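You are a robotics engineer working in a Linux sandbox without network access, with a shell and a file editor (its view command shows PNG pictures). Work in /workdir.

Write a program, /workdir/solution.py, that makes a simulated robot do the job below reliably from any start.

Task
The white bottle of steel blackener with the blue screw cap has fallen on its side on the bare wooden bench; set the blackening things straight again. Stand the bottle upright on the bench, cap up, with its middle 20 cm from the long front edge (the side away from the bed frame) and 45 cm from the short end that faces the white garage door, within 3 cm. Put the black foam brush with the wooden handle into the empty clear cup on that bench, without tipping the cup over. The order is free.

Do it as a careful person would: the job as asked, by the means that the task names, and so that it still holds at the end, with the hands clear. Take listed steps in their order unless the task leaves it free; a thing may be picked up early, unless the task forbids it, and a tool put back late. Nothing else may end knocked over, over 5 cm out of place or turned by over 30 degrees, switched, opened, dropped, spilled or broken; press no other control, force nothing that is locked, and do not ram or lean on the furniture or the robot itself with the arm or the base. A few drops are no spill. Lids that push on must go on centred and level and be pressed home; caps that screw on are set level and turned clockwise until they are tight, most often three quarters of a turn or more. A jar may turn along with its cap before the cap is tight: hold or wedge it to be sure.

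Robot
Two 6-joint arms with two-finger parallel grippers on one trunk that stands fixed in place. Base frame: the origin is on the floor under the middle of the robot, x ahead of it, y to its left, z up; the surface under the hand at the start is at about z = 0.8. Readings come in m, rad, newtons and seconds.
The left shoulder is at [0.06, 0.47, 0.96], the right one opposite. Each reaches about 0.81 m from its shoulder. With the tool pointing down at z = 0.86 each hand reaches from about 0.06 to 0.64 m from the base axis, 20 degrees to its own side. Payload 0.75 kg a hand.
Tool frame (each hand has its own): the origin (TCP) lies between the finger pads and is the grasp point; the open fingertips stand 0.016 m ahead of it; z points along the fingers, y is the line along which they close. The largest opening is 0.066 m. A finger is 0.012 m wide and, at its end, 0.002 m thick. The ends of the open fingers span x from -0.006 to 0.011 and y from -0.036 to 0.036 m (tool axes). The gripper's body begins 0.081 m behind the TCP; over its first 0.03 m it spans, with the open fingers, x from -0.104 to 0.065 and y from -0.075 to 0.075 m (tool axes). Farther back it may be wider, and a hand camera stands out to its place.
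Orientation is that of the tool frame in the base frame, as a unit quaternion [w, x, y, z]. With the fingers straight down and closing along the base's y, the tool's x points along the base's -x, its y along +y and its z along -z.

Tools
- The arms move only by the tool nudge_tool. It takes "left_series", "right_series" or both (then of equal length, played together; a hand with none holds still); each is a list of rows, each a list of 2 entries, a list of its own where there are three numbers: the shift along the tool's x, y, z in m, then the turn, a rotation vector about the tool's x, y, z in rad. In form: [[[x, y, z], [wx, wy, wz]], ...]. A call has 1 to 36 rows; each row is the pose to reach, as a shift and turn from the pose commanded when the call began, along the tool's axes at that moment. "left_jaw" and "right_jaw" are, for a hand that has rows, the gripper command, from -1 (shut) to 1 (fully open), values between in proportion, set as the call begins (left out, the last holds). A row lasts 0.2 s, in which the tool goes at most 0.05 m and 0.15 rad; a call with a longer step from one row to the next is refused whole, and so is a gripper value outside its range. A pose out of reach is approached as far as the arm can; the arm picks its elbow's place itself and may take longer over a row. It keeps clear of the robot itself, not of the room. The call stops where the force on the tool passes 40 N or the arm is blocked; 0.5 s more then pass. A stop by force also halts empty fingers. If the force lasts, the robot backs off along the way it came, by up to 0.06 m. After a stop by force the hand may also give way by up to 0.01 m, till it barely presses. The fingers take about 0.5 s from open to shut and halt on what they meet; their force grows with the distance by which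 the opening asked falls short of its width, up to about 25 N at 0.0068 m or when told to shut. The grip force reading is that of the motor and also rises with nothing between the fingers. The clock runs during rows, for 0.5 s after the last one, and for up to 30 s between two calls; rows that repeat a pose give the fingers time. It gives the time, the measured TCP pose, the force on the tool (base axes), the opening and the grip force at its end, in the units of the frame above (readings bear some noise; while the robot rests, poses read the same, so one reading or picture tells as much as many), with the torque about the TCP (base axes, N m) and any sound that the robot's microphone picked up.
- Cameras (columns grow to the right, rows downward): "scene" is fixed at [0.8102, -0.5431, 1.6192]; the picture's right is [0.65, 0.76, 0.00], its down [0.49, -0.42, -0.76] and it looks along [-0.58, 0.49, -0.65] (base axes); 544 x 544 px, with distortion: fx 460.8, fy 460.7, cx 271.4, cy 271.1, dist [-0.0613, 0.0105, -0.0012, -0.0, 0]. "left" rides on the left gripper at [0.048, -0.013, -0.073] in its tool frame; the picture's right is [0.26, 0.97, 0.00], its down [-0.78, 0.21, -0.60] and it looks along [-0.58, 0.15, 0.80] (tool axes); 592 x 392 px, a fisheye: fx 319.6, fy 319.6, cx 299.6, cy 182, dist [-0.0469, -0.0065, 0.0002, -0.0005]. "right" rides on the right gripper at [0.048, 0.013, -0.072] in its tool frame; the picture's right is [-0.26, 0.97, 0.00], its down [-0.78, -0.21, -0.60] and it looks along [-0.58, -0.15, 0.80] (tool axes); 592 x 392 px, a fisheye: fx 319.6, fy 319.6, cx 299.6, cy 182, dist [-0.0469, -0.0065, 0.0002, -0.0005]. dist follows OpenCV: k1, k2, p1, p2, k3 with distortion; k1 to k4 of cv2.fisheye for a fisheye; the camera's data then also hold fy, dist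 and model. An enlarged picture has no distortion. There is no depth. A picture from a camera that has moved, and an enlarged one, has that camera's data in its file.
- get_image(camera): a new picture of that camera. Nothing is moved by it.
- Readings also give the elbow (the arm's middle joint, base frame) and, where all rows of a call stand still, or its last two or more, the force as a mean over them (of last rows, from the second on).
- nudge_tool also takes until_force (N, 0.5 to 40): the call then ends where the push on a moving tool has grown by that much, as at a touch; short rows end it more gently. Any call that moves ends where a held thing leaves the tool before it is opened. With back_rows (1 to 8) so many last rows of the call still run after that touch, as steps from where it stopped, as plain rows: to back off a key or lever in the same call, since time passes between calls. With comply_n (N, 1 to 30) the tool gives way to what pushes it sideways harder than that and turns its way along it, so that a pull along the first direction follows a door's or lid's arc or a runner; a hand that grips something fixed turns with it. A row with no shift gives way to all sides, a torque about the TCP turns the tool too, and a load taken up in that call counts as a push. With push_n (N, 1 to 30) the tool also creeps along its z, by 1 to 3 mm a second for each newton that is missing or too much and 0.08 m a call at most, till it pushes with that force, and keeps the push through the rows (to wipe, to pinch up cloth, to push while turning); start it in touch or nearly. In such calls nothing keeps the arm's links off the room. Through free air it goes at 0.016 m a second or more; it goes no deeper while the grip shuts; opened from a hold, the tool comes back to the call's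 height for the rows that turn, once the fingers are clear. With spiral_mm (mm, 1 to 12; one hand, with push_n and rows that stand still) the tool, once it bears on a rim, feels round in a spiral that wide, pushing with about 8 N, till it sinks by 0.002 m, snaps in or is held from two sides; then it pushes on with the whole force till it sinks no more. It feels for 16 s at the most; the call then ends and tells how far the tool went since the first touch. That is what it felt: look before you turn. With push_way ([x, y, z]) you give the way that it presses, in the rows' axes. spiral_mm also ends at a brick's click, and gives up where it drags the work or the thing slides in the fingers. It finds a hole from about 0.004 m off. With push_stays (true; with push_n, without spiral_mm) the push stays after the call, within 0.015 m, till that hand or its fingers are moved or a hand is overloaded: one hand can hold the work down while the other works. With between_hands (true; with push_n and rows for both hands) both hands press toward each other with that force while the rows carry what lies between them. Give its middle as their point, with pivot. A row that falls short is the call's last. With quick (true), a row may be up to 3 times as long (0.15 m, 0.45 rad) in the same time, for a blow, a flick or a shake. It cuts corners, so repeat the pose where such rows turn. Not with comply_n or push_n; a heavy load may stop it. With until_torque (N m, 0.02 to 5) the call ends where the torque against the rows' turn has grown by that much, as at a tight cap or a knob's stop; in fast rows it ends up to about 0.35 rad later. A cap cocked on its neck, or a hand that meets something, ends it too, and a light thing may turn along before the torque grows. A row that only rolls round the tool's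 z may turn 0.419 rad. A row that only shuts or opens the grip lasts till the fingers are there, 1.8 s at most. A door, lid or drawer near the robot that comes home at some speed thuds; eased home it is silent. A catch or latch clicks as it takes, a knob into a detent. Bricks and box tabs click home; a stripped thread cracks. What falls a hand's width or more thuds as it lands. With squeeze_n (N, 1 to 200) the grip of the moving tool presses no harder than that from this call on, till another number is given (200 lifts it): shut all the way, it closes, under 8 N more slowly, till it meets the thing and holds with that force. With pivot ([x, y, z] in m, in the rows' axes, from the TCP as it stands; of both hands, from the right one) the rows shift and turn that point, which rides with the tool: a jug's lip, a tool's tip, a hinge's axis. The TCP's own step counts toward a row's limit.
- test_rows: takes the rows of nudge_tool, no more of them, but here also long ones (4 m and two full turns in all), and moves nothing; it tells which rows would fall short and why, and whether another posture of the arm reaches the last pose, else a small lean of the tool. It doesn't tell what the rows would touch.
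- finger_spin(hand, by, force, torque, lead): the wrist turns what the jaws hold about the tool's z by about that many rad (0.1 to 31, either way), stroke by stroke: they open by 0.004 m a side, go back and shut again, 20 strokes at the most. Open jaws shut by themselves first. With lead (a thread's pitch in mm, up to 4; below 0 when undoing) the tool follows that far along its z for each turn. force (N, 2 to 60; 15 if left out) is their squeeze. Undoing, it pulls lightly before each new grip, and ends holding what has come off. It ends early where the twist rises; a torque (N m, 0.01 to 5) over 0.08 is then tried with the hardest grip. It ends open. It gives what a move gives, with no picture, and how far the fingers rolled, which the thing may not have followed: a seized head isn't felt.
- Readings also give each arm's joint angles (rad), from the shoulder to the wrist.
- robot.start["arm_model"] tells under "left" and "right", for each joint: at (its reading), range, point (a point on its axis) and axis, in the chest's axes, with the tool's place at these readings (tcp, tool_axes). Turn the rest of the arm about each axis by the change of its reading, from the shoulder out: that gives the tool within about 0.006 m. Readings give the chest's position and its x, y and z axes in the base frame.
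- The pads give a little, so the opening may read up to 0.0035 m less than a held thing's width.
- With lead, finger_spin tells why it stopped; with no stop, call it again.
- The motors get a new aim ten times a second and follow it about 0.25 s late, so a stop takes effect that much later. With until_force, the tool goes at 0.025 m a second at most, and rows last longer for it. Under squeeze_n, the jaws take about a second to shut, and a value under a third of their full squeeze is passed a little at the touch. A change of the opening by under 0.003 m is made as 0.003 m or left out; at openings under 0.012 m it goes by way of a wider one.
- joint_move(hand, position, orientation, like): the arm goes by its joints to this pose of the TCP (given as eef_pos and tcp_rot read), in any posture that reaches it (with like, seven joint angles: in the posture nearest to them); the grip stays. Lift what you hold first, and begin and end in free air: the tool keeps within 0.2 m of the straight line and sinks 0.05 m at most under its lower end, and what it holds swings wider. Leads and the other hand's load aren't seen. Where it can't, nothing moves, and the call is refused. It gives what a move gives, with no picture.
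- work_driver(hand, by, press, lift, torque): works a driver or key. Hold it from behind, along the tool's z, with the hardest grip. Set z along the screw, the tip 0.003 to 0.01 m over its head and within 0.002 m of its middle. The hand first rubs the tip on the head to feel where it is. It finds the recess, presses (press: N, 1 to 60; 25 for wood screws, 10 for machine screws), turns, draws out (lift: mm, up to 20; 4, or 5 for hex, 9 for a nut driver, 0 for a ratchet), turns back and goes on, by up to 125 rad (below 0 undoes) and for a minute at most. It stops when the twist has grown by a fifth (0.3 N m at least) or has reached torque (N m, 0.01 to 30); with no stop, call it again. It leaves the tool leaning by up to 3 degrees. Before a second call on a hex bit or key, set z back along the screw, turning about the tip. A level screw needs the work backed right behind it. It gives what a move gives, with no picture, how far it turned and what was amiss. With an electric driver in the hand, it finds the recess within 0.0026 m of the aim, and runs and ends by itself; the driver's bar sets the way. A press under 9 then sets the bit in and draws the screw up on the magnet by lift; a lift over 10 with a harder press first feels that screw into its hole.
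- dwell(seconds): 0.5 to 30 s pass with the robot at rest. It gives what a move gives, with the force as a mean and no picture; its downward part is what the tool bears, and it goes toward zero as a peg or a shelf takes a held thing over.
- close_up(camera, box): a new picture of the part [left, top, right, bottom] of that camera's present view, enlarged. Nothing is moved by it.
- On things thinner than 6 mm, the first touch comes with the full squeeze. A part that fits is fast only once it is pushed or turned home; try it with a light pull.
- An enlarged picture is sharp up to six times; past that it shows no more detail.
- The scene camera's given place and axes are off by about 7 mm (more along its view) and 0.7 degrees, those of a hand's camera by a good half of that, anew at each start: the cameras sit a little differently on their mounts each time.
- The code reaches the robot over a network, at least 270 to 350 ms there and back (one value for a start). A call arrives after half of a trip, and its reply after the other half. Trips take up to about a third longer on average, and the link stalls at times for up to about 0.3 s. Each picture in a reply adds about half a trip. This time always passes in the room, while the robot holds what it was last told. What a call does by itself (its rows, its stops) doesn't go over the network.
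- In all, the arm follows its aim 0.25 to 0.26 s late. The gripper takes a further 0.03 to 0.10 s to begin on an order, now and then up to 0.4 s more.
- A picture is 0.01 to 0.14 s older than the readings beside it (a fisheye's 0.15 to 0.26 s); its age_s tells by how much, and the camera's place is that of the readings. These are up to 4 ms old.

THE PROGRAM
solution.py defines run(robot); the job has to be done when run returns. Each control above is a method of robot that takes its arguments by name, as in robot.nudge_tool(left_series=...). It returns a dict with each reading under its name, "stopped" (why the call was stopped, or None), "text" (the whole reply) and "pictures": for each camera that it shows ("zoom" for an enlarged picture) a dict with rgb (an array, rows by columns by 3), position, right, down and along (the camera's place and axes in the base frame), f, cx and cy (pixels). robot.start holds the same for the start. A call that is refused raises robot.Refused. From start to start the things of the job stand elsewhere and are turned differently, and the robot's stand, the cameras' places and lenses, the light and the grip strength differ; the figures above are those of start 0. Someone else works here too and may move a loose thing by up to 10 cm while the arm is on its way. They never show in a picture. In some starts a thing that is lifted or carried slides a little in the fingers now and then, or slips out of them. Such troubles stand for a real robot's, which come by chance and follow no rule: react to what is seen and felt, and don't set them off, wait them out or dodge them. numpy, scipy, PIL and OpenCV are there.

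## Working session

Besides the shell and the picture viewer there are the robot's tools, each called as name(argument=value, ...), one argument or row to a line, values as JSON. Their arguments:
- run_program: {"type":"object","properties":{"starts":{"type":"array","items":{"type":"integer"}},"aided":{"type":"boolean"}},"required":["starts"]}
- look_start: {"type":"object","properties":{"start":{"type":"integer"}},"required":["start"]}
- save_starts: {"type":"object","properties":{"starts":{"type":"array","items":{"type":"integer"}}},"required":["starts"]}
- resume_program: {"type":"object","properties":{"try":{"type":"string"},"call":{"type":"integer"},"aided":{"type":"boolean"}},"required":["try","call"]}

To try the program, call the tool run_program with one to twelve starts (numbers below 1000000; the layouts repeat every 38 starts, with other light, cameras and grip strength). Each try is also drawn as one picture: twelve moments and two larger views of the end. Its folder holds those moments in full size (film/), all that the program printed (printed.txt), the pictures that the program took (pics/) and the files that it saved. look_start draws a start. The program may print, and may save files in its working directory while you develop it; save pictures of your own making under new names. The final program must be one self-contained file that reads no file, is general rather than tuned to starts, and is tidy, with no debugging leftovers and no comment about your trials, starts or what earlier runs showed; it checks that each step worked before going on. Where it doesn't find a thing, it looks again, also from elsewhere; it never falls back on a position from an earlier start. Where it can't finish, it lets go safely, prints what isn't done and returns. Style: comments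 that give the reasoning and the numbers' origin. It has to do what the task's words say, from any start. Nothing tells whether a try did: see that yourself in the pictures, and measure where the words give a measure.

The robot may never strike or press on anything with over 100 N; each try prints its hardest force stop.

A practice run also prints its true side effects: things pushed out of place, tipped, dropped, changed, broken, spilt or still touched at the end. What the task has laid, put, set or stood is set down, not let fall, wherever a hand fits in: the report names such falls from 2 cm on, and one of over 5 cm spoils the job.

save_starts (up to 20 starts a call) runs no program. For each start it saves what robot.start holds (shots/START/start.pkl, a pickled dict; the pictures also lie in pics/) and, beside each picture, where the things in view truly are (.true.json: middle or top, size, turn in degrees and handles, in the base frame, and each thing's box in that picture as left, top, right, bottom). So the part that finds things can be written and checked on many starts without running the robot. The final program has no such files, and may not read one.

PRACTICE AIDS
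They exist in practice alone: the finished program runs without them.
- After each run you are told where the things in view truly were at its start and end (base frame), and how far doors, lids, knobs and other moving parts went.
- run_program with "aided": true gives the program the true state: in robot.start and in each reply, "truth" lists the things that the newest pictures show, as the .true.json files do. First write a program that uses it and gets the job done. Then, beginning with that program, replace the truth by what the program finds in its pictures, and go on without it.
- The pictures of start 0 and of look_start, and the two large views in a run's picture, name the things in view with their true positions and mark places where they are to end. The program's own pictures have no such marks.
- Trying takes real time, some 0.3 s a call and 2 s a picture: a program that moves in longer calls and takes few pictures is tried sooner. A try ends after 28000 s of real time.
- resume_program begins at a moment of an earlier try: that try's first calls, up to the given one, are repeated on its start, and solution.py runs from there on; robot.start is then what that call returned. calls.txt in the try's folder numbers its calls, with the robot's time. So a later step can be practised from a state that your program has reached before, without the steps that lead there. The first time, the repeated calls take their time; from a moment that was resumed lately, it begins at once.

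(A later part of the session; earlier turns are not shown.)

```bash
cd /workdir && cat src/d_things.py
```

```text
# ------------------------------------------------------- finding the things

def colours(view):
    """Maps of what each pixel looks like, judged against the wood in the same picture.

    That cancels exposure and colour cast. In log(blue / red) wood is 0, things without a
    colour lie near 0.27 and the bottle's cap above 0.6.
    """
    if view.maps:
        return view.maps
    rgb = blur(view.rgb.astype(np.float32), 0.6) + 4
    pixels = view.project(cell_to_point(np.stack(np.mgrid[30:500:4, 100:1030:4], -1)))
    top = sample(rgb, pixels[view.contains(pixels, 2)]) if view.contains(pixels, 2).any() else rgb.reshape(-1, 3)
    top = top[top.sum(1) >= 0.7 * np.percentile(top.sum(1), 90)]
    top = top[top[:, 2] / top[:, 0] <= np.percentile(top[:, 2] / top[:, 0], 60)]      # leaves the bottle out
    top = np.median(top, axis=0)
    rgb /= top
    light, tint = rgb.mean(2), np.log(rgb[..., 2] / rgb[..., 0])
    # Where the wood is overexposed its colour is lost, and only brightness tells it from steel.
    shade = 0.5 + 0.3 * ramp(top[1], 235, 255)
    wood = (ramp(np.abs(tint + 0.02), 0.17, 0.11) * ramp(light, shade, shade + 0.12)).astype(np.float32)
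    dark, blue = ramp(light, 0.72, 0.5) * ramp(tint, 0.02, 0.14), ramp(tint, 0.38, 0.56)
    view.maps.update(
        wood=wood,
        white=ramp(tint, 0.04, 0.15) * ramp(light, 0.45, 0.95) * ramp(tint, 0.6, 0.45),
        blue=blue,
        cap=0.65 * dark + 0.35 * cv2.dilate(blue, disc(2)) * dark,       # in shade its blue turns grey
        black=dark * ramp(tint, 0.65, 0.5),
        pitch=ramp(light, 0.48, 0.32),                                   # darker than the cup's wall
        rim=np.log(np.maximum(rgb[..., 2], 0.6)) / 0.2,
        dowel=np.where(wood > 0.1, (np.log(light) - 0.5 * tint) / 0.12, np.nan).astype(np.float32))
    return view.maps


def revolved(profile, n=24):
    """Corners of a round body about z, from (z, radius) pairs."""
    return np.array([r * heading(a) + z * UP for z, r in profile for a in np.arange(n) * 2 * np.pi / n])


def edge_probes(corners, eye, reach):
    """Pairs of points just inside and outside a convex body's outline as seen from `eye`."""
    middle = corners.mean(0)
    seen = (corners - eye) @ frame(middle - eye, (0.6, 0.8, 0.1))
    loop = corners[cv2.convexHull((100 * seen[:, :2] / seen[:, 2:]).astype(np.float32), returnPoints=False)[:, 0]]
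    loop = np.vstack([loop, loop[:1]])
    along = np.r_[0, np.cumsum(np.linalg.norm(np.cross(np.diff(loop, axis=0), unit(middle - eye)), axis=1))]
    marks = (np.arange(36) + 0.5) / 36 * along[-1]
    points = np.stack([np.interp(marks, along, c) for c in loop.T], -1)
    k = np.searchsorted(along, marks)
    out = unit(np.cross(loop[k] - loop[k - 1], points - eye))
    out *= np.sign(((points - middle) * out).sum(1))[:, None]
    return np.array([points - reach * out, points + reach * out])


def ridge_probes(line, eye, reach):
    """Triples of points on and to both sides of a thin line as seen from `eye`."""
    side = unit(np.cross(np.gradient(line, axis=0), line - eye))
    return np.array([line, line - reach * side, line + reach * side])


def contrast(view, colour, points):
    """How well probes (..., 2 or 3, n, 3) in the base frame fit a picture, from -1 to 1 each; 0 if unseen."""
    pixels = view.project(points)
    values = np.moveaxis(sample(colours(view)[colour], pixels), -2, 0)
    if len(values) == 2:
        fit = values[0] - values[1]
    elif colour != "dowel":
        fit = np.clip(values[0] - np.maximum(values[1], values[2]), -0.3, 1)
    else:                          # the light shades one side of the handle more than the other
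        fit = np.clip(np.nan_to_num(values[0] - 0.7 * np.maximum(values[1], values[2])
                                    - 0.3 * np.minimum(values[1], values[2])), -0.3, 1)
    return fit * view.shows(pixels).all(-2)


# The shapes are measured in calibrated close-ups. The bottle's and the brush's frames have their
# origin in the end that is gripped, z toward the other end, and x up when they lie on the bench.
BOTTLE_RADIUS, BOTTLE_LENGTH = 0.035, 0.163                  # length from the cap's middle to the heel
BOTTLE_PROFILE = [(0.014, 0.016), (0.026, 0.029), (0.044, 0.0357), (BOTTLE_LENGTH, 0.0357)]
CAP_WIDTH = 0.033
HANDLE_LENGTH, HANDLE_WIDTH, BRUSH_LENGTH = 0.110, 0.010, 0.175
FOAM = np.array([(x * t, y, z) for z, t in ((HANDLE_LENGTH, 0.008), (0.160, 0.008), (BRUSH_LENGTH, 0.002))
                 for x in (-1, 1) for y in (-0.025, 0.025)])
CUP_HEIGHT, CUP_RIM, CUP_FOOT = 0.124, 0.052, 0.036          # height and the two radii

# Each part: its colour map, its corners or centre line, and for lines the width that is probed.
BOTTLE = [("cap", revolved([(-0.0055, CAP_WIDTH / 2), (0.007, CAP_WIDTH / 2)]), None),
          ("white", revolved(BOTTLE_PROFILE), None)]
BRUSH = [("black", FOAM, None),
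         ("dowel", np.outer(np.linspace(0.002, HANDLE_LENGTH - 0.004, 24), UP), HANDLE_WIDTH / 2 + 0.001)]
# Through the cup's mouth the foam and the lower half of the handle show against its grey wall.
BRUSH_IN_CUP = [("pitch", FOAM, None), ("wood", np.outer(np.linspace(0.055, 0.10, 16), UP), HANDLE_WIDTH / 2 + 0.003)]
CUP = [("rim", revolved([(CUP_HEIGHT, CUP_RIM)], 48), 0.004)]

SLIDE = np.array([0.012, 0.012, 0, 0, 0, 0])                 # ways a thing may differ from a guess
SLIDE_AND_TURN = np.array([0.010, 0.010, 0, 0, 0, 0.08])


def marks(shape, poses, views, reach):
    """Mean contrast [part, view, pose] of a shape at a stack of poses, with the outlines of the first."""
    out = np.zeros((len(shape), len(views), len(poses.p)))
    for j, view in enumerate(views):
        eye = poses[0].inverse()(view.pose.p)
        least = 1.2 * np.linalg.norm(eye) / view.f[0]         # probes closer than a pixel see only blur
        for i, (colour, body, width) in enumerate(shape):
            probes = (edge_probes(body, eye, max(reach, least)) if width is None
                      else ridge_probes(body, eye, max(width, 1.5 * least)))
            points = poses(probes.reshape(-1, 3)).reshape((-1,) + probes.shape)
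            out[i, j] = contrast(view, colour, points).mean(-1)
    return out


def fit_shape(shape, pose, views, doubt, pivot=0.0):
    """The pose near a guess whose outlines best fit the pictures, and each part's mark in each.

    Samples are drawn ever closer round the best ones so far, which needs no clean outline.
    Turns go about the point `pivot` m along the shape's axis.
    """
    views = [v for v in views if v.shows(v.project(pose(np.vstack([body for _, body, _ in shape])))).any()]
    if not views:
        return pose, np.zeros((len(shape), 1))
    rng = np.random.default_rng(0)
    back = Pose(-pivot * UP)
    centre, mean, root = pose @ back.inverse(), np.zeros(6), np.eye(6)
    for reach in (0.008, 0.008, 0.005, 0.005, 0.003, 0.003, 0.002, 0.0015, 0.0015, 0.0015):
        tries = np.vstack([mean, mean + rng.normal(size=(160, 6)) @ root.T]) * (doubt > 0)
        # Squares let the pictures with a free view count most; the guess only breaks ties.
        got = marks(shape, centre.nudged(tries * doubt) @ back, views, reach)
        score = (got * np.abs(got) + 0.3 * got).sum((0, 1)) - 0.004 * (tries ** 2).sum(1)
        best = tries[np.argsort(-score)[:16]]
        mean = best.mean(0)
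        root = np.linalg.cholesky(0.75 * np.cov(best.T) + 0.25 * root @ root.T + 1e-5 * np.eye(6))
    pose = centre.nudged(mean * doubt) @ back
    return pose, marks(shape, pose[None], views, 0.003)[..., 0]


def spots(views, colour, z, kernel, count):
    """Places at height z where the pictures, seen from above, best match a round pattern.

    `kernel` maps the distance from the middle to a weight.
    """
    radius = np.hypot(*np.mgrid[-44:45, -44:45]) * CELL
    weights = kernel(radius).astype(np.float32)
    total, seen = 0, 0.7
    for view in views:
        image = colours(view)[colour]
        shown = from_above(view, view.open_pixels().astype(np.float32), z)[0]
        top = from_above(view, image, z)[0]
        if colour == "rim":
            top = np.clip(cv2.morphologyEx(top, cv2.MORPH_TOPHAT, disc(3)), 0, 1)
        total, seen = total + top * shown, seen + shown
    match = cv2.filter2D(total / seen, -1, weights / weights[weights > 0].sum())
    peaks = np.argwhere((match == cv2.dilate(match, disc(12))) & (match > 0.05))
    places = cell_to_point(peaks[np.argsort(-match[tuple(peaks.T)])], z)
    return places[places[:, 0] < 0.85][:count]               # farther things are beyond the arms


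def rod(place, direction, rise=0.0):
    """Pose of the bottle or brush whose far end lies toward `direction` and `rise` rad below the near end."""
    return Pose(place, about(2, direction) @ about(1, np.pi / 2 + rise) @ about(2, np.pi))


def standing(place, direction=0.0):
    """The bottle upright on the bench."""
    return rod((place[0], place[1], BENCH_Z + BOTTLE_LENGTH), direction, np.pi / 2)


def is_upright(pose, within=0.2):
    return angle_between(pose.R[:, 2], -UP) < within


def sureness(got):
    """How surely a shape is seen: its weakest part's mark, in the pictures that show it best."""
    best = -np.sort(-got, axis=1)[:, :2]
    return float((best @ ((0.6, 0.4) if best.shape[1] == 2 else (1,))).min())


def best_fit(shape, guesses, views, doubt, pivot=0.0):
    """The guess that fits best after refining, and its sureness."""
    fits = [fit_shape(shape, guess, views, doubt(guess), pivot) for guess in guesses]
    return max(((pose, sureness(got)) for pose, got in fits), key=lambda fit: fit[1], default=(None, 0.0))


def best_of(shape, groups, views, reach, count):
    """The best pose of each of the best groups; a group is a list of stacks of poses with like outlines."""
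    found = []
    for group in groups:
        scores = [marks(shape, poses, views, reach).clip(0).sum(1).prod(0) for poses in group]
        k = np.argmax([score.max() for score in scores])
        found.append((scores[k].max(), group[k][scores[k].argmax()]))
    found.sort(key=lambda pair: -pair[0])
    return [pose for _, pose in found[:count]]


def guess_bottle(views):
    """The bottle lying or standing: a blue cap with the white body next to it or under it."""
    def cap(r):
        return (r < 0.012) - 0.1 * ((r > 0.024) & (r < 0.036))

    # The cap's bluest spot may be its lit side, 15 mm off its middle; the label has blue on it too.
    aside = 0.01 * np.array(list(itertools.product((0, -1, 1), (0, -1, 1), (0,))))
    turns = np.radians((0, -8, 8))[:, None] + np.zeros(len(aside))
    groups = [[rod(place + np.tile(aside, (3, 1)), sector + turns.ravel()) for sector in np.radians(np.arange(0, 360, 24))]
              for place in spots(views, "blue", BENCH_Z + BOTTLE_RADIUS, cap, 6)]
    groups += [[standing(place).shifted(aside)] for place in spots(views, "blue", BENCH_Z + BOTTLE_LENGTH, cap, 4)]
    return best_of(BOTTLE, groups, views, 0.008, 4)


def guess_brush(views):
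    """The brush lying flat: a black patch of the foam's size with a pale round handle on it."""
    def foam(r):
        return (r < 0.024) - 0.25 * ((r > 0.046) & (r < 0.06))

    # Steps of 2 degrees and 4 mm cannot miss a handle 10 mm wide.
    turns, aside = (a.ravel() for a in np.meshgrid(np.radians(np.roll(np.arange(0, 30, 2), 8)), np.arange(-2, 3) * 0.004))
    to_end = Pose(np.stack([0 * aside, aside, 0 * aside - FOAM[:, 2].mean()], -1))
    groups = [[rod(place, sector + turns) @ to_end] for place in spots(views, "black", BENCH_Z + 0.008, foam, 8)
              for sector in np.radians(np.arange(0, 360, 30))]
    return best_of(BRUSH, groups, views, 0.008, 3)


def guess_brush_in(cup, views):
    """The brush with its foam on the cup's floor and its handle on the rim."""
    side, ahead, aside, roll = (a.ravel() for a in np.meshgrid(
        np.radians(np.arange(0, 360, 6)), (0, -0.02, -0.01, 0.01), (0, -0.01, 0.01), (0, np.pi / 2)))
    tips = cup.p + ahead[:, None] * heading(side) + aside[:, None] * heading(side + np.pi / 2) + 0.004 * UP
    down = unit(tips - cup.p - (CUP_RIM - 0.008) * heading(side) - CUP_HEIGHT * UP)
    poses = (rod(tips, np.arctan2(down[:, 1], down[:, 0]), np.arcsin(-down[:, 2]))
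             @ Pose(-BRUSH_LENGTH * UP, about(2, roll)))
    sectors = np.degrees(side).round() // 30
    return best_of(BRUSH_IN_CUP, [[poses[sectors == k]] for k in range(12)], views, 0.005, 2)


def guess_cup(views):
    """The cup standing: its rolled rim is a thin bright ring at one height in every picture."""
    def ring(r):
        return np.exp(-((r - CUP_RIM) / 0.002) ** 2)

    return [Pose(place - CUP_HEIGHT * UP) for place in spots(views, "rim", BENCH_Z + CUP_HEIGHT, ring, 3)]


# For each thing: its shape, first guesses and their doubt, the sureness that counts as seen, how far
# along its z its middle is, and the convex bodies that it fills.
Kind = namedtuple("Kind", "shape guesses doubt enough middle bodies")
THINGS = {
    "bottle": Kind(BOTTLE, guess_bottle, lambda pose: SLIDE if is_upright(pose) else SLIDE_AND_TURN, 0.42, 0.05,
                   [body for _, body, _ in BOTTLE]),
    "brush": Kind(BRUSH, guess_brush, lambda pose: 0.6 * SLIDE_AND_TURN, 0.25, 0.085,
                  [FOAM, revolved([(0, HANDLE_WIDTH / 2), (HANDLE_LENGTH, HANDLE_WIDTH / 2)], 8)]),
    "cup": Kind(CUP, guess_cup, lambda pose: 0.4 * SLIDE, 0.3, 0.10,
                [revolved([(0, CUP_FOOT + 0.002), (CUP_HEIGHT + 0.002, CUP_RIM + 0.002)])])}


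# ------------------------------------------------ the bench and what is in the way

def find_goal(views):
    """Where the bottle is to stand, and a test for being over the bench; None if an edge isn't seen.

    The robot stands at the long front edge, with the garage door to its left.
    """
    wood = seen = 0
    for view in views:
        shown, footprint = from_above(view, view.open_pixels().astype(np.float32))
        weight = shown * (footprint < 0.008) * (CELL / np.maximum(footprint, CELL))
        wood, seen = wood + weight * from_above(view, colours(view)["wood"])[0], seen + weight
    lead = ((2 * wood - seen) / (seen + 0.05)).astype(np.float32)      # +1 wood, -1 none, 0 unseen

    def rise(profile):
        """Cell and height of the step up that best parts no wood from wood."""
        rough = int(np.argmin(np.cumsum(profile)))
        step = np.convolve(profile, np.r_[np.ones(4), 0, -np.ones(4)] / 8, "same")
        near = np.clip(np.arange(rough - 10, rough + 11), 0, len(step) - 1)
        return near[np.argmax(step[near])], step[near].max()

    def turned(yaw):
        to_map = cv2.getRotationMatrix2D((CELLS[1] / 2, 100), yaw, 1)
        return cv2.warpAffine(lead, to_map, CELLS[::-1], flags=cv2.INTER_LINEAR | cv2.WARP_INVERSE_MAP), to_map

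    yaw = max(np.arange(-10, 10.1, 0.25), key=lambda a: rise(turned(a)[0][:300, 300:900].mean(1))[1])
    top, to_map = turned(yaw)
    front, front_step = rise(top[:300, 300:900].mean(1))
    end, end_step = rise(top[front + 15:front + 150, :600:-1].mean(0))
    if min(front_step, end_step) < 0.3:
        return None
    corner, inward = (cell_to_point((to_map @ (CELLS[1] - 1 - end, front + k, 1))[::-1]) for k in (0, 100))
    edges = Pose(corner, frame(UP, inward - corner))          # x into the bench, y toward the door
    return edges((0.20, -0.45, 0)), edges                     # the task's two measures


VOXEL = 0.01
GRID_ORIGIN, GRID = np.array([-0.1, -0.85, BENCH_Z + 0.01]), (110, 175, 45)
STAND_FRONT, STAND_TOP = 0.19, 0.84                           # the robot's own platform


def voxel_points():
    return GRID_ORIGIN + np.stack(np.mgrid[:GRID[0], :GRID[1], :GRID[2]], -1) * VOXEL


def silhouette(view, bodies):
    """Pixels covered by convex bodies, each given by its corners."""
    mask = np.zeros(view.rgb.shape[:2], np.uint8)
    for corners in bodies:
        pixels = view.project(corners)
        if np.abs(pixels).max() < 3000:
            cv2.fillConvexPoly(mask, cv2.convexHull(np.round(pixels).astype(np.int32)), 1)
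    return mask > 0


def carve(views, edges, known):
    """Heights of what stands on the bench, apart from the `known` bodies.

    Space is free where the pictures show bare wood through it. Pixels beside the bench or on a
    known body say nothing, and what is taken has to stand on something.
    """
    points = voxel_points()
    inside = edges.inverse()(points[..., 0, :])
    cells = (inside[..., 0] > 0.01) & (inside[..., 0] < 0.62) & (inside[..., 1] < -0.01) & (inside[..., 1] > 0.02 - BENCH_LENGTH)
    points = points[cells][:, :32]
    free, taken, covered = 0, 0, []
    for view in views:
        pixels = view.project(points)
        ray = points - view.pose.p
        behind = edges.inverse()(view.pose.p + ray * ((BENCH_Z - view.pose.p[2]) / np.minimum(ray[..., 2:], -1e-3)))
        over = (behind[..., 0] > 0.005) & (behind[..., 0] < 0.78) & (behind[..., 1] < -0.005) & (behind[..., 1] > 0.02 - BENCH_LENGTH)
        says = view.shows(pixels) & over & (sample(grow(silhouette(view, known), 3).astype(np.float32), pixels) < 0.5)
        wood = sample(cv2.erode(colours(view)["wood"], disc(1)), pixels)
        free, taken = free + says * wood, taken + says * (1 - wood)
        covered.append(says & (sample(cv2.dilate(colours(view)["wood"], disc(1)), pixels) < 0.3))
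    solid = (taken > 0.5) & (free < 0.25 * taken)
    heights = np.zeros(GRID[:2], int)
    heights[cells] = np.cumprod(solid, axis=1).sum(1)
    # Low specks are knots. Low rims and any specks round the known bodies are their shadows.
    near = np.zeros(GRID[:2], np.uint8)
    for corners in known:
        outline = np.round((corners - GRID_ORIGIN)[:, 1::-1] / VOXEL).astype(np.int32)
        cv2.fillConvexPoly(near, cv2.convexHull(outline), 1)
    heights[(heights <= 2) & grow(near, 2)] = 0
    parts = ndimage.label(heights > 0, np.ones((3, 3)))[0]
    heights[(np.bincount(parts.ravel())[parts] < 8) & ((heights <= 2) | grow(near, 4))] = 0
    # Carving leaves a roof of unseen air over a flat plate. Height is proven only by a covered
    # pixel whose ray meets nothing else, so keep a third more than is proven within 4 cm.
    solid, proofs = np.arange(points.shape[1]) < heights[cells][:, None], np.zeros(GRID)
    voxels = np.round((points[solid] - GRID_ORIGIN) / VOXEL).astype(int)
    widened = ndimage.maximum_filter(heights, 5)              # shiny things are carved too thin
    for view, cover in zip(views, covered):
        ray = unit(points[solid] - view.pose.p)
        steps = np.minimum(np.r_[-40:-10, 3:45], voxels[:, 2:] / -ray[:, 2:])      # skips the body's own thickness
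        passed = np.round(voxels[:, None] + ray[:, None] * steps[..., None]).astype(int)
        i, j, k = np.moveaxis(np.clip(passed, 0, np.array(GRID) - 1), -1, 0)
        alone = (k >= np.where(steps < 0, widened[i, j], heights[i, j])).all(1)
        proofs[tuple(voxels[cover[solid] & alone].T)] += 1
    proven = (proofs > 0) & (ndimage.uniform_filter(proofs, 3) * 27 > 5.5)         # fewer are knots
    tops = (proven * np.arange(1, GRID[2] + 1)).max(2).astype(np.uint8)
    return np.minimum(heights, np.maximum(cv2.dilate(tops, disc(4)) * 4 // 3, 1))


def distance_field(heights):
    """Distance from each voxel to what stands on the bench and to the robot's platform."""
    points = voxel_points()
    solid = (np.arange(GRID[2]) < heights[..., None]) | ((points[..., 0] < STAND_FRONT) & (points[..., 2] < STAND_TOP))
    return (ndimage.distance_transform_edt(~solid) - 0.5).astype(np.float32) * VOXEL


def to_cylinder(points, pose, low, high, radius, hollow=False):
    """Distance from points to a cylinder round a pose's z, or only to its wall."""
    x, y, z = np.moveaxis(pose.inverse()(points), -1, 0)
    across, along = np.hypot(x, y) - radius, np.maximum(low - z, z - high)
    if hollow:
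        across = np.abs(across)
    return np.hypot(across.clip(0), along.clip(0)) + np.maximum(across, along).clip(None, 0)
```

```bash
cd /workdir && cat src/a_geom.py src/b_grain.py
```

```text
import copy
import itertools
from collections import namedtuple

import cv2
import numpy as np
from scipy import ndimage
from scipy.optimize import least_squares
from scipy.spatial import cKDTree
from scipy.spatial.transform import Rotation

BENCH_Z = 0.8                      # height of the bench top (task text)
BENCH_LENGTH, BENCH_DEPTH = 1.32, 0.80           # measured in the pictures
UP = np.array([0.0, 0.0, 1.0])


# ----------------------------------------------------------------- geometry

def unit(v):
    v = np.asarray(v, float)
    return v / (np.linalg.norm(v, axis=-1, keepdims=True) + 1e-12)


def turn(vector):
    """Rotation matrix of a rotation vector."""
    return Rotation.from_rotvec(vector).as_matrix()


def turn_vector(R):
    return Rotation.from_matrix(np.array(R)).as_rotvec()


def heading(angle):
    """Level unit vector at this angle from the base's x axis."""
    return np.stack([np.cos(angle), np.sin(angle), np.zeros(np.shape(angle))], -1)


def frame(z, x):
    """Axes with the given z, and with x as near to the given one as that allows."""
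    z = unit(z)
    x = unit(np.asarray(x, float) - z * np.dot(x, z))
    return np.array([x, np.cross(z, x), z]).T


def angle_between(a, b):
    return float(np.arccos(np.clip(np.dot(unit(a), unit(b)), -1, 1)))


def about(axis, angles):
    """Stack of rotations about y (axis 1) or z (axis 2)."""
    i, j = (2, 0) if axis == 1 else (0, 1)
    R = np.zeros(np.shape(angles) + (3, 3))
    R[..., axis, axis] = 1
    R[..., i, i] = R[..., j, j] = np.cos(angles)
    R[..., j, i] = np.sin(angles)
    R[..., i, j] = -R[..., j, i]
    return R


def ramp(x, zero, one):
    return np.clip((x - zero) / (one - zero), 0, 1)


class Pose:
    """A place p and axes R, or a stack of them.

    a @ b chains two poses, and pose(points) maps a point or a list of points out of its frame.
    """

    def __init__(self, p, R=np.eye(3)):
        p, R = np.asarray(p, float), np.asarray(R, float)
        stack = np.broadcast_shapes(p.shape[:-1], R.shape[:-2])
        self.p, self.R = np.broadcast_to(p, stack + (3,)), np.broadcast_to(R, stack + (3, 3))

    def __getitem__(self, index):
        index = index if isinstance(index, tuple) else (index,)
        return Pose(self.p[index + np.s_[:,]], self.R[index + np.s_[:, :]])

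    def __matmul__(self, other):
        return Pose(self.p + (self.R @ other.p[..., None])[..., 0], self.R @ other.R)

    def __call__(self, points):
        turned = np.asarray(points, float) @ np.swapaxes(self.R, -1, -2)
        return turned + (self.p if np.ndim(points) == 1 else self.p[..., None, :])

    def inverse(self):
        return Pose((0, 0, 0), np.swapaxes(self.R, -1, -2)) @ Pose(-self.p)

    def shifted(self, shift):
        return Pose(self.p + shift, self.R)

    def nudged(self, six):
        """Shifted by six[:3] and turned on the spot by six[3:], both in the outer frame."""
        return Pose(self.p + six[..., :3], turn(six[..., 3:]) @ self.R)

    def minus(self, other):
        """The six numbers that nudge `other` onto this pose."""
        return np.concatenate([self.p - other.p, turn_vector(self.R @ np.swapaxes(other.R, -1, -2))], -1)


class View:
    """A picture with its lens and its camera's pose; `given` stays as the robot stated it."""

    def __init__(self, picture):
        self.rgb = np.ascontiguousarray(picture["rgb"][..., :3])
        self.maps = {}                 # colour maps, made when first needed
        self.hidden = None             # pixels that the robot's own fingers cover
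        self.spread = None             # m; how well the wood's grain has fixed the camera's place
        u, _, vt = np.linalg.svd(np.array([picture["right"], picture["down"], picture["along"]], float).T)
        self.pose = self.given = Pose(picture["position"], u @ vt)
        self.f = np.array([picture["f"], picture.get("fy", picture["f"])], float)
        self.c = np.array([picture["cx"], picture["cy"]], float)
        self.fisheye = picture.get("model") == "fisheye"
        self.k = np.zeros(5)
        dist = picture.get("dist")
        if dist is not None:
            self.k[:len(dist)] = dist

    def placed(self, pose):
        view = copy.copy(self)
        view.pose = pose
        return view

    def project(self, points):
        """Pixels of points; those out of the lens's sight land far outside the picture."""
        x, y, z = np.moveaxis((np.asarray(points, float) - self.pose.p) @ self.pose.R, -1, 0)
        k = self.k
        if self.fisheye:
            r = np.hypot(x, y) + 1e-12
            t = np.arctan2(r, z)
            t2 = np.minimum(t, 1.35) ** 2          # the polynomial folds back beyond the picture's corners
            s = t * (1 + t2 * (k[0] + t2 * (k[1] + t2 * (k[2] + t2 * k[3])))) / r
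            a, b = s * x, s * y
        else:
            z = np.maximum(z, 1e-3)
            a, b = x / z, y / z
            r2 = np.minimum(a * a + b * b, 2.0)
            s = 1 + r2 * (k[0] + r2 * (k[1] + r2 * k[4]))
            a, b = (a * s + 2 * k[2] * a * b + k[3] * (r2 + 2 * a * a),
                    b * s + k[2] * (r2 + 2 * b * b) + 2 * k[3] * a * b)
        return np.clip(np.stack([a, b], -1) * self.f + self.c, -1e4, 1e4)

    def lens_rays(self, pixels):
        """Unit rays of pixels in the camera's own axes."""
        a, b = np.moveaxis((np.asarray(pixels, float) - self.c) / self.f, -1, 0)
        k = self.k
        if self.fisheye:
            r = t = np.hypot(a, b) + 1e-12
            for _ in range(10):
                t2 = np.minimum(t, 1.35) ** 2
                t = r / (1 + t2 * (k[0] + t2 * (k[1] + t2 * (k[2] + t2 * k[3]))))
            return np.stack([np.sin(t) * a / r, np.sin(t) * b / r, np.cos(t)], -1)
        x, y = a, b
        for _ in range(8):
            r2 = x * x + y * y
            s = 1 + r2 * (k[0] + r2 * (k[1] + r2 * k[4]))
            x, y = ((a - 2 * k[2] * x * y - k[3] * (r2 + 2 * x * x)) / s,
                    (b - k[2] * (r2 + 2 * y * y) - 2 * k[3] * x * y) / s)
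        return unit(np.stack([x, y, np.ones_like(x)], -1))

    def at_height(self, pixels, z):
        return hit_level(self.pose, self.lens_rays(pixels), z)

    def contains(self, pixels, margin=0):
        h, w = self.rgb.shape[:2]
        u, v = np.moveaxis(np.asarray(pixels), -1, 0)
        return (u >= margin) & (u <= w - 1 - margin) & (v >= margin) & (v <= h - 1 - margin)

    def pixels(self):
        return np.stack(np.meshgrid(*map(np.arange, self.rgb.shape[1::-1])), -1)

    def open_pixels(self):
        return np.ones(self.rgb.shape[:2], bool) if self.hidden is None else ~self.hidden

    def shows(self, pixels):
        """Whether pixels lie in the picture and beside the fingers."""
        inside = self.contains(pixels, 1)
        if self.hidden is None:
            return inside
        u, v = np.moveaxis(np.round(pixels).astype(int), -1, 0) * inside
        return inside & ~self.hidden[v, u]


def hit_level(pose, lens_rays, z=BENCH_Z):
    """Where a camera's rays meet the level plane at height z."""
    d = lens_rays @ pose.R.T
    return pose.p + d * ((z - pose.p[2]) / np.minimum(d[..., 2], -1e-3))[..., None]


def sample(image, pixels, border=cv2.BORDER_CONSTANT):
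    """Bilinear values of an image at any array of pixels."""
    pixels = np.asarray(pixels, np.float32)
    flat = pixels.reshape(-1, 2)
    rows = -(-len(flat) // 1024)
    padded = np.resize(flat, (rows * 1024, 2)).reshape(rows, 1024, 2)      # remap wants a 2-D layout
    out = cv2.remap(image, padded, None, cv2.INTER_LINEAR, borderMode=border)
    return out.reshape((-1,) + image.shape[2:])[:len(flat)].reshape(pixels.shape[:-1] + image.shape[2:])


def blur(image, sigma):
    return cv2.GaussianBlur(image, (0, 0), sigma)


def disc(radius):
    return cv2.getStructuringElement(cv2.MORPH_ELLIPSE, (2 * radius + 1, 2 * radius + 1))


def shrink(mask, radius):
    return cv2.erode(mask.astype(np.uint8), disc(radius)) > 0


def grow(mask, radius):
    return cv2.dilate(mask.astype(np.uint8), disc(radius)) > 0


# ------------------------------------------- placing cameras by the wood's grain
#
# The hands' cameras point 2 to 6 degrees from where they are read, which is 1 to 3 cm on the
# bench. The grain and knots of the top lie in one known plane, so matching them between
# pictures gives each camera's real pose in one common frame.

CELL = 0.0015                      # m per cell of the view from above; knots are 4 to 15 mm
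ORIGIN = np.array([0.15, -0.75])   # the view covers all that the arms can reach ahead of the stand
CELLS = (600, 1132)
PATCH = 44                         # cells; holds several grain lines yet bears a few degrees of turn


def cell_to_point(cells, z=BENCH_Z):
    xy = ORIGIN + np.asarray(cells, float) * CELL
    return np.concatenate([xy, np.full(xy.shape[:-1] + (1,), z)], -1)


def from_above(view, image, z=BENCH_Z):
    """`image`, taken in `view`, laid on the level plane z; and the m per pixel there (inf outside)."""
    coarse = np.stack(np.meshgrid(*[np.arange(1.5, n, 4) for n in CELLS], indexing="ij"), -1)
    points = cell_to_point(coarse, z)
    pixels = view.project(points).astype(np.float32)
    distance = np.linalg.norm(points - view.pose.p, axis=-1)
    footprint = distance ** 2 / (view.f[0] * max(view.pose.p[2] - z, 1e-3))
    pixels = cv2.resize(pixels, CELLS[::-1])
    footprint = cv2.resize(footprint.astype(np.float32), CELLS[::-1])
    footprint[~view.contains(pixels, 2)] = np.inf
    return cv2.remap(image, pixels, None, cv2.INTER_LINEAR), footprint


class Grain:
    """Fine texture of the bright, edge-free parts of the bench, seen from above."""

    def __init__(self, texture, weight):
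        self.texture, self.weight = texture, weight
        self.known = (weight > 0).astype(np.float32)

    @classmethod
    def of(cls, view):
        # Blue counts most: on pale wood it is the last channel to saturate.
        light = view.rgb.astype(np.float32) @ np.float32([0.15, 0.3, 0.55])
        near = (view.pose.p[2] - BENCH_Z) * 1.3 / view.f[0]
        light = blur(light, float(np.clip(0.4 * CELL / near, 0.3, 2.0)))
        top, footprint = from_above(view, light)
        seen = footprint < 0.006
        if seen.sum() < 500:
            return cls(np.zeros(CELLS, np.float32), np.zeros(CELLS, np.float32))
        log = np.log(top + 5)
        knotless = cv2.morphologyEx(log, cv2.MORPH_CLOSE, disc(4))
        edge = cv2.morphologyEx(knotless, cv2.MORPH_GRADIENT, disc(2)) > 0.16
        bright = knotless > np.percentile(log[seen], 85) - 0.6
        known = shrink(seen & bright & ~edge & (top < 251), 2).astype(np.float32)
        if known.sum() < 500:
            return cls(np.zeros(CELLS, np.float32), np.zeros(CELLS, np.float32))

        def mean(sigma):
            return blur(log * known, sigma) / (blur(known, sigma) + 1e-4)

        detail = mean(1.0) - mean(4.0)
        typical = np.median(np.abs(detail[known > 0])) + 1e-4
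        return cls(np.tanh(detail / (7 * typical)) * known, known / np.maximum(footprint, CELL) ** 2)

    @classmethod
    def merged(cls, grains):
        weight = sum(g.weight for g in grains)
        return cls(sum(g.texture * g.weight for g in grains) / (weight + 1e-9), weight)


def likeness_maps(grain, reference, reach):
    """Centres of patches of `grain`, and their correlation with `reference` for shifts within `reach` cells."""
    half, centres, maps = PATCH // 2, [], []
    texture = np.pad(reference.texture, reach)
    known = np.pad(reference.known, reach)
    filled = cv2.blur(grain.known, (PATCH, PATCH))
    stride = half if grain.known.sum() > 25 * PATCH ** 2 else half * 2 // 3
    for i in range(half, CELLS[0] - half, stride):
        for j in range(half, CELLS[1] - half, stride):
            if filled[i, j] < 0.45:
                continue
            own = np.s_[i - half:i + half, j - half:j + half]
            wide = np.s_[i - half:i + half + 2 * reach, j - half:j + half + 2 * reach]
            if known[wide].mean() < 0.15:
                continue
            t, m = grain.texture[own], grain.known[own]

            def corr(a, b):
                return np.maximum(cv2.matchTemplate(a, b, cv2.TM_CCORR), 0)

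            # The constant keeps small or blank overlaps from scoring by chance.
            power = np.sqrt(corr(known[wide], t * t) * corr(texture[wide] ** 2, m)) + 6.0
            maps.append(cv2.matchTemplate(texture[wide], t, cv2.TM_CCORR) / power)
            centres.append(np.array(ndimage.center_of_mass(t * t + 1e-6 * m)) + (i - half, j - half))
    return np.array(centres).reshape(-1, 2), np.array(maps, np.float32)


def peak_of(likeness, around=None, within=None):
    """Best shift of a likeness map to a fraction of a cell, and the root of its sharpness; or None."""
    reach = len(likeness) // 2
    search = likeness
    if around is not None:
        i, j = np.ogrid[-reach:reach + 1, -reach:reach + 1]
        search = np.where(np.hypot(i - around[0], j - around[1]) <= within, likeness, -1)
    i, j = np.unravel_index(np.argmax(search), search.shape)
    if search[i, j] < 0.33 or not (0 < i < 2 * reach and 0 < j < 2 * reach):
        return None
    n = likeness[i - 1:i + 2, j - 1:j + 2].astype(float)
    cross = (n[0, 2] + n[2, 0] - n[0, 0] - n[2, 2]) / 4
    bend = np.array([[2 * n[1, 1] - n[0, 1] - n[2, 1], cross], [cross, 2 * n[1, 1] - n[1, 0] - n[1, 2]]])
    if n.max() > n[1, 1] or np.linalg.eigvalsh(bend)[0] < 0.003:
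        return None
    slope = np.array([n[2, 1] - n[0, 1], n[1, 2] - n[1, 0]]) / 2
    shift = np.array([i, j]) - reach + np.clip(np.linalg.solve(bend, slope), -1, 1)
    return shift, np.linalg.cholesky(bend).T * n[1, 1]


class Ties:
    """Rays of one camera with the places on the bench where a reference shows the same grain."""

    def __init__(self, pose, centres, peaks):
        kept = [k for k, peak in enumerate(peaks) if peak is not None]
        shifts = np.array([peaks[k][0] for k in kept]).reshape(-1, 2)
        self.rays = unit(pose.inverse()(cell_to_point(centres[kept])))
        self.places = cell_to_point(centres[kept] + shifts)
        # A clean peak (sharpness near 0.1) is good to about 0.6 mm.
        self.weights = np.array([peaks[k][1] for k in kept]).reshape(-1, 2, 2) / 0.00015

    def __len__(self):
        return len(self.rays)

    def misfit(self, pose, places=None):
        miss = hit_level(pose, self.rays) - (self.places if places is None else places)
        return np.einsum("nij,nj->ni", self.weights, miss[:, :2])


def softened(misfit):
    """Residuals whose squares follow Cauchy's loss, so that false ties pull little."""
    square = (misfit ** 2).sum(-1, keepdims=True) + 1e-9
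    return (misfit * np.sqrt(2 * np.log1p(square / 2) / square)).ravel()


def close_ties(view, reference, grain=None):
    centres, maps = likeness_maps(grain or Grain.of(view), reference, 5)
    return Ties(view.pose, centres, [peak_of(m) for m in maps])


HAND_DOUBT = np.r_[[0.012] * 3, [0.06] * 3]       # of a hand camera's stated pose (task text), m and rad
SCENE_DOUBT = np.r_[[0.007] * 3, [0.012] * 3]


def register(view, reference):
    """The view moved to where its grain fits the reference, or None if it fits nowhere."""
    reach, start = 48, view.pose
    centres, maps = likeness_maps(Grain.of(view), reference, reach)
    peaks = [peak_of(m) for m in maps]
    ties = Ties(start, centres, peaks)
    if len(ties) < 3:
        return None
    # Any two best peaks give a turn of the camera; keep the turn that most patches agree with.
    rays = unit(start.inverse()(cell_to_point(centres)))
    lenient = np.array([cv2.dilate(m, disc(3)) for m in maps])
    rng = np.random.default_rng(0)
    best = (0, None)
    for _ in range(min(300, len(ties) ** 2)):
        pair = rng.choice(len(ties), 2, replace=False)
        own, wanted = ties.rays[pair] @ start.R.T, unit(ties.places[pair] - start.p)
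        if angle_between(*own) < 0.12 or abs(angle_between(*own) - angle_between(*wanted)) > 0.05:
            continue
        spin = frame(wanted.sum(0), wanted[0]) @ frame(own.sum(0), own[0]).T
        if np.linalg.norm(turn_vector(spin)) > 0.25:
            continue
        shifts = (hit_level(Pose(start.p, spin @ start.R), rays)[:, :2] - ORIGIN) / CELL - centres
        i, j = np.clip(np.round(shifts).astype(int) + reach, 0, 2 * reach).T
        score = (np.maximum(lenient[np.arange(len(maps)), i, j] - 0.25, 0) ** 2).sum()
        if score > best[0]:
            best = (score, shifts, Pose(start.p, spin @ start.R))
    if best[1] is None:
        return None
    ties, pose = Ties(start, centres, [peak_of(m, s, 5) for m, s in zip(maps, best[1])]), best[2]
    for round_ in range(3):
        if len(ties) < 5:
            return None
        slack = (4.0, 1.5, 1.0)[round_]          # the first ties come from a skewed view and are rough
        fit = least_squares(lambda six: np.r_[softened(ties.misfit(start.nudged(six)) / slack), six / HAND_DOUBT],
                            pose.minus(start), x_scale=HAND_DOUBT, max_nfev=40)
        pose = start.nudged(fit.x)
        if round_ < 2:
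            ties = close_ties(view.placed(pose), reference)
    good = (np.linalg.norm(ties.misfit(pose), axis=1) < 2).sum()
    if good < 8 or good < 0.5 * len(ties) or np.linalg.norm(fit.x[:3]) > 0.05:
        return None
    placed = view.placed(pose)
    placed.good = good  #DBG
    placed.spread = float(np.sqrt(np.trace(np.linalg.inv(fit.jac.T @ fit.jac)[:3, :3])))
    return placed


def adjust(cameras):
    """Refine together the poses of cameras, each a list of views that share one pose.

    Two pictures of a plane fix its slope, and the hands' known places fix the scale, so this
    also takes out most of the error in the scene camera's stated pose.
    """
    grains = [Grain.merged([Grain.of(v) for v in views]) for views in cameras]
    poses = [views[0].pose for views in cameras]
    given = [views[0].given for views in cameras]
    doubt = np.array([HAND_DOUBT if views[0].fisheye else SCENE_DOUBT for views in cameras])
    links = []
    for a in range(len(cameras)):
        for b in range(a):
            if (grains[a].known * grains[b].known).sum() > 2 * PATCH ** 2:
                ties = close_ties(cameras[a][0], grains[b], grains[a])
                if len(ties) >= 4:
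                    links.append((a, b, ties, unit(poses[b].inverse()(ties.places))))

    def residuals(x):
        now = [g.nudged(six) for g, six in zip(given, x.reshape(-1, 6) * doubt)]
        out = [x]
        for a, b, ties, rays in links:
            # Judged in camera a's picture: judged on the bench, shrinking everything would pay.
            seen = hit_level(poses[a], now[a].inverse()(hit_level(now[b], rays)))
            out.append(softened(ties.misfit(poses[a], seen) / 1.5))
        return np.concatenate(out)

    x = np.array([p.minus(g) for p, g in zip(poses, given)]) / doubt
    x = least_squares(residuals, x.ravel(), max_nfev=25).x.reshape(-1, 6) * doubt
    return [[v.placed(g.nudged(six)) for v in views] for views, g, six in zip(cameras, given, x)]
```

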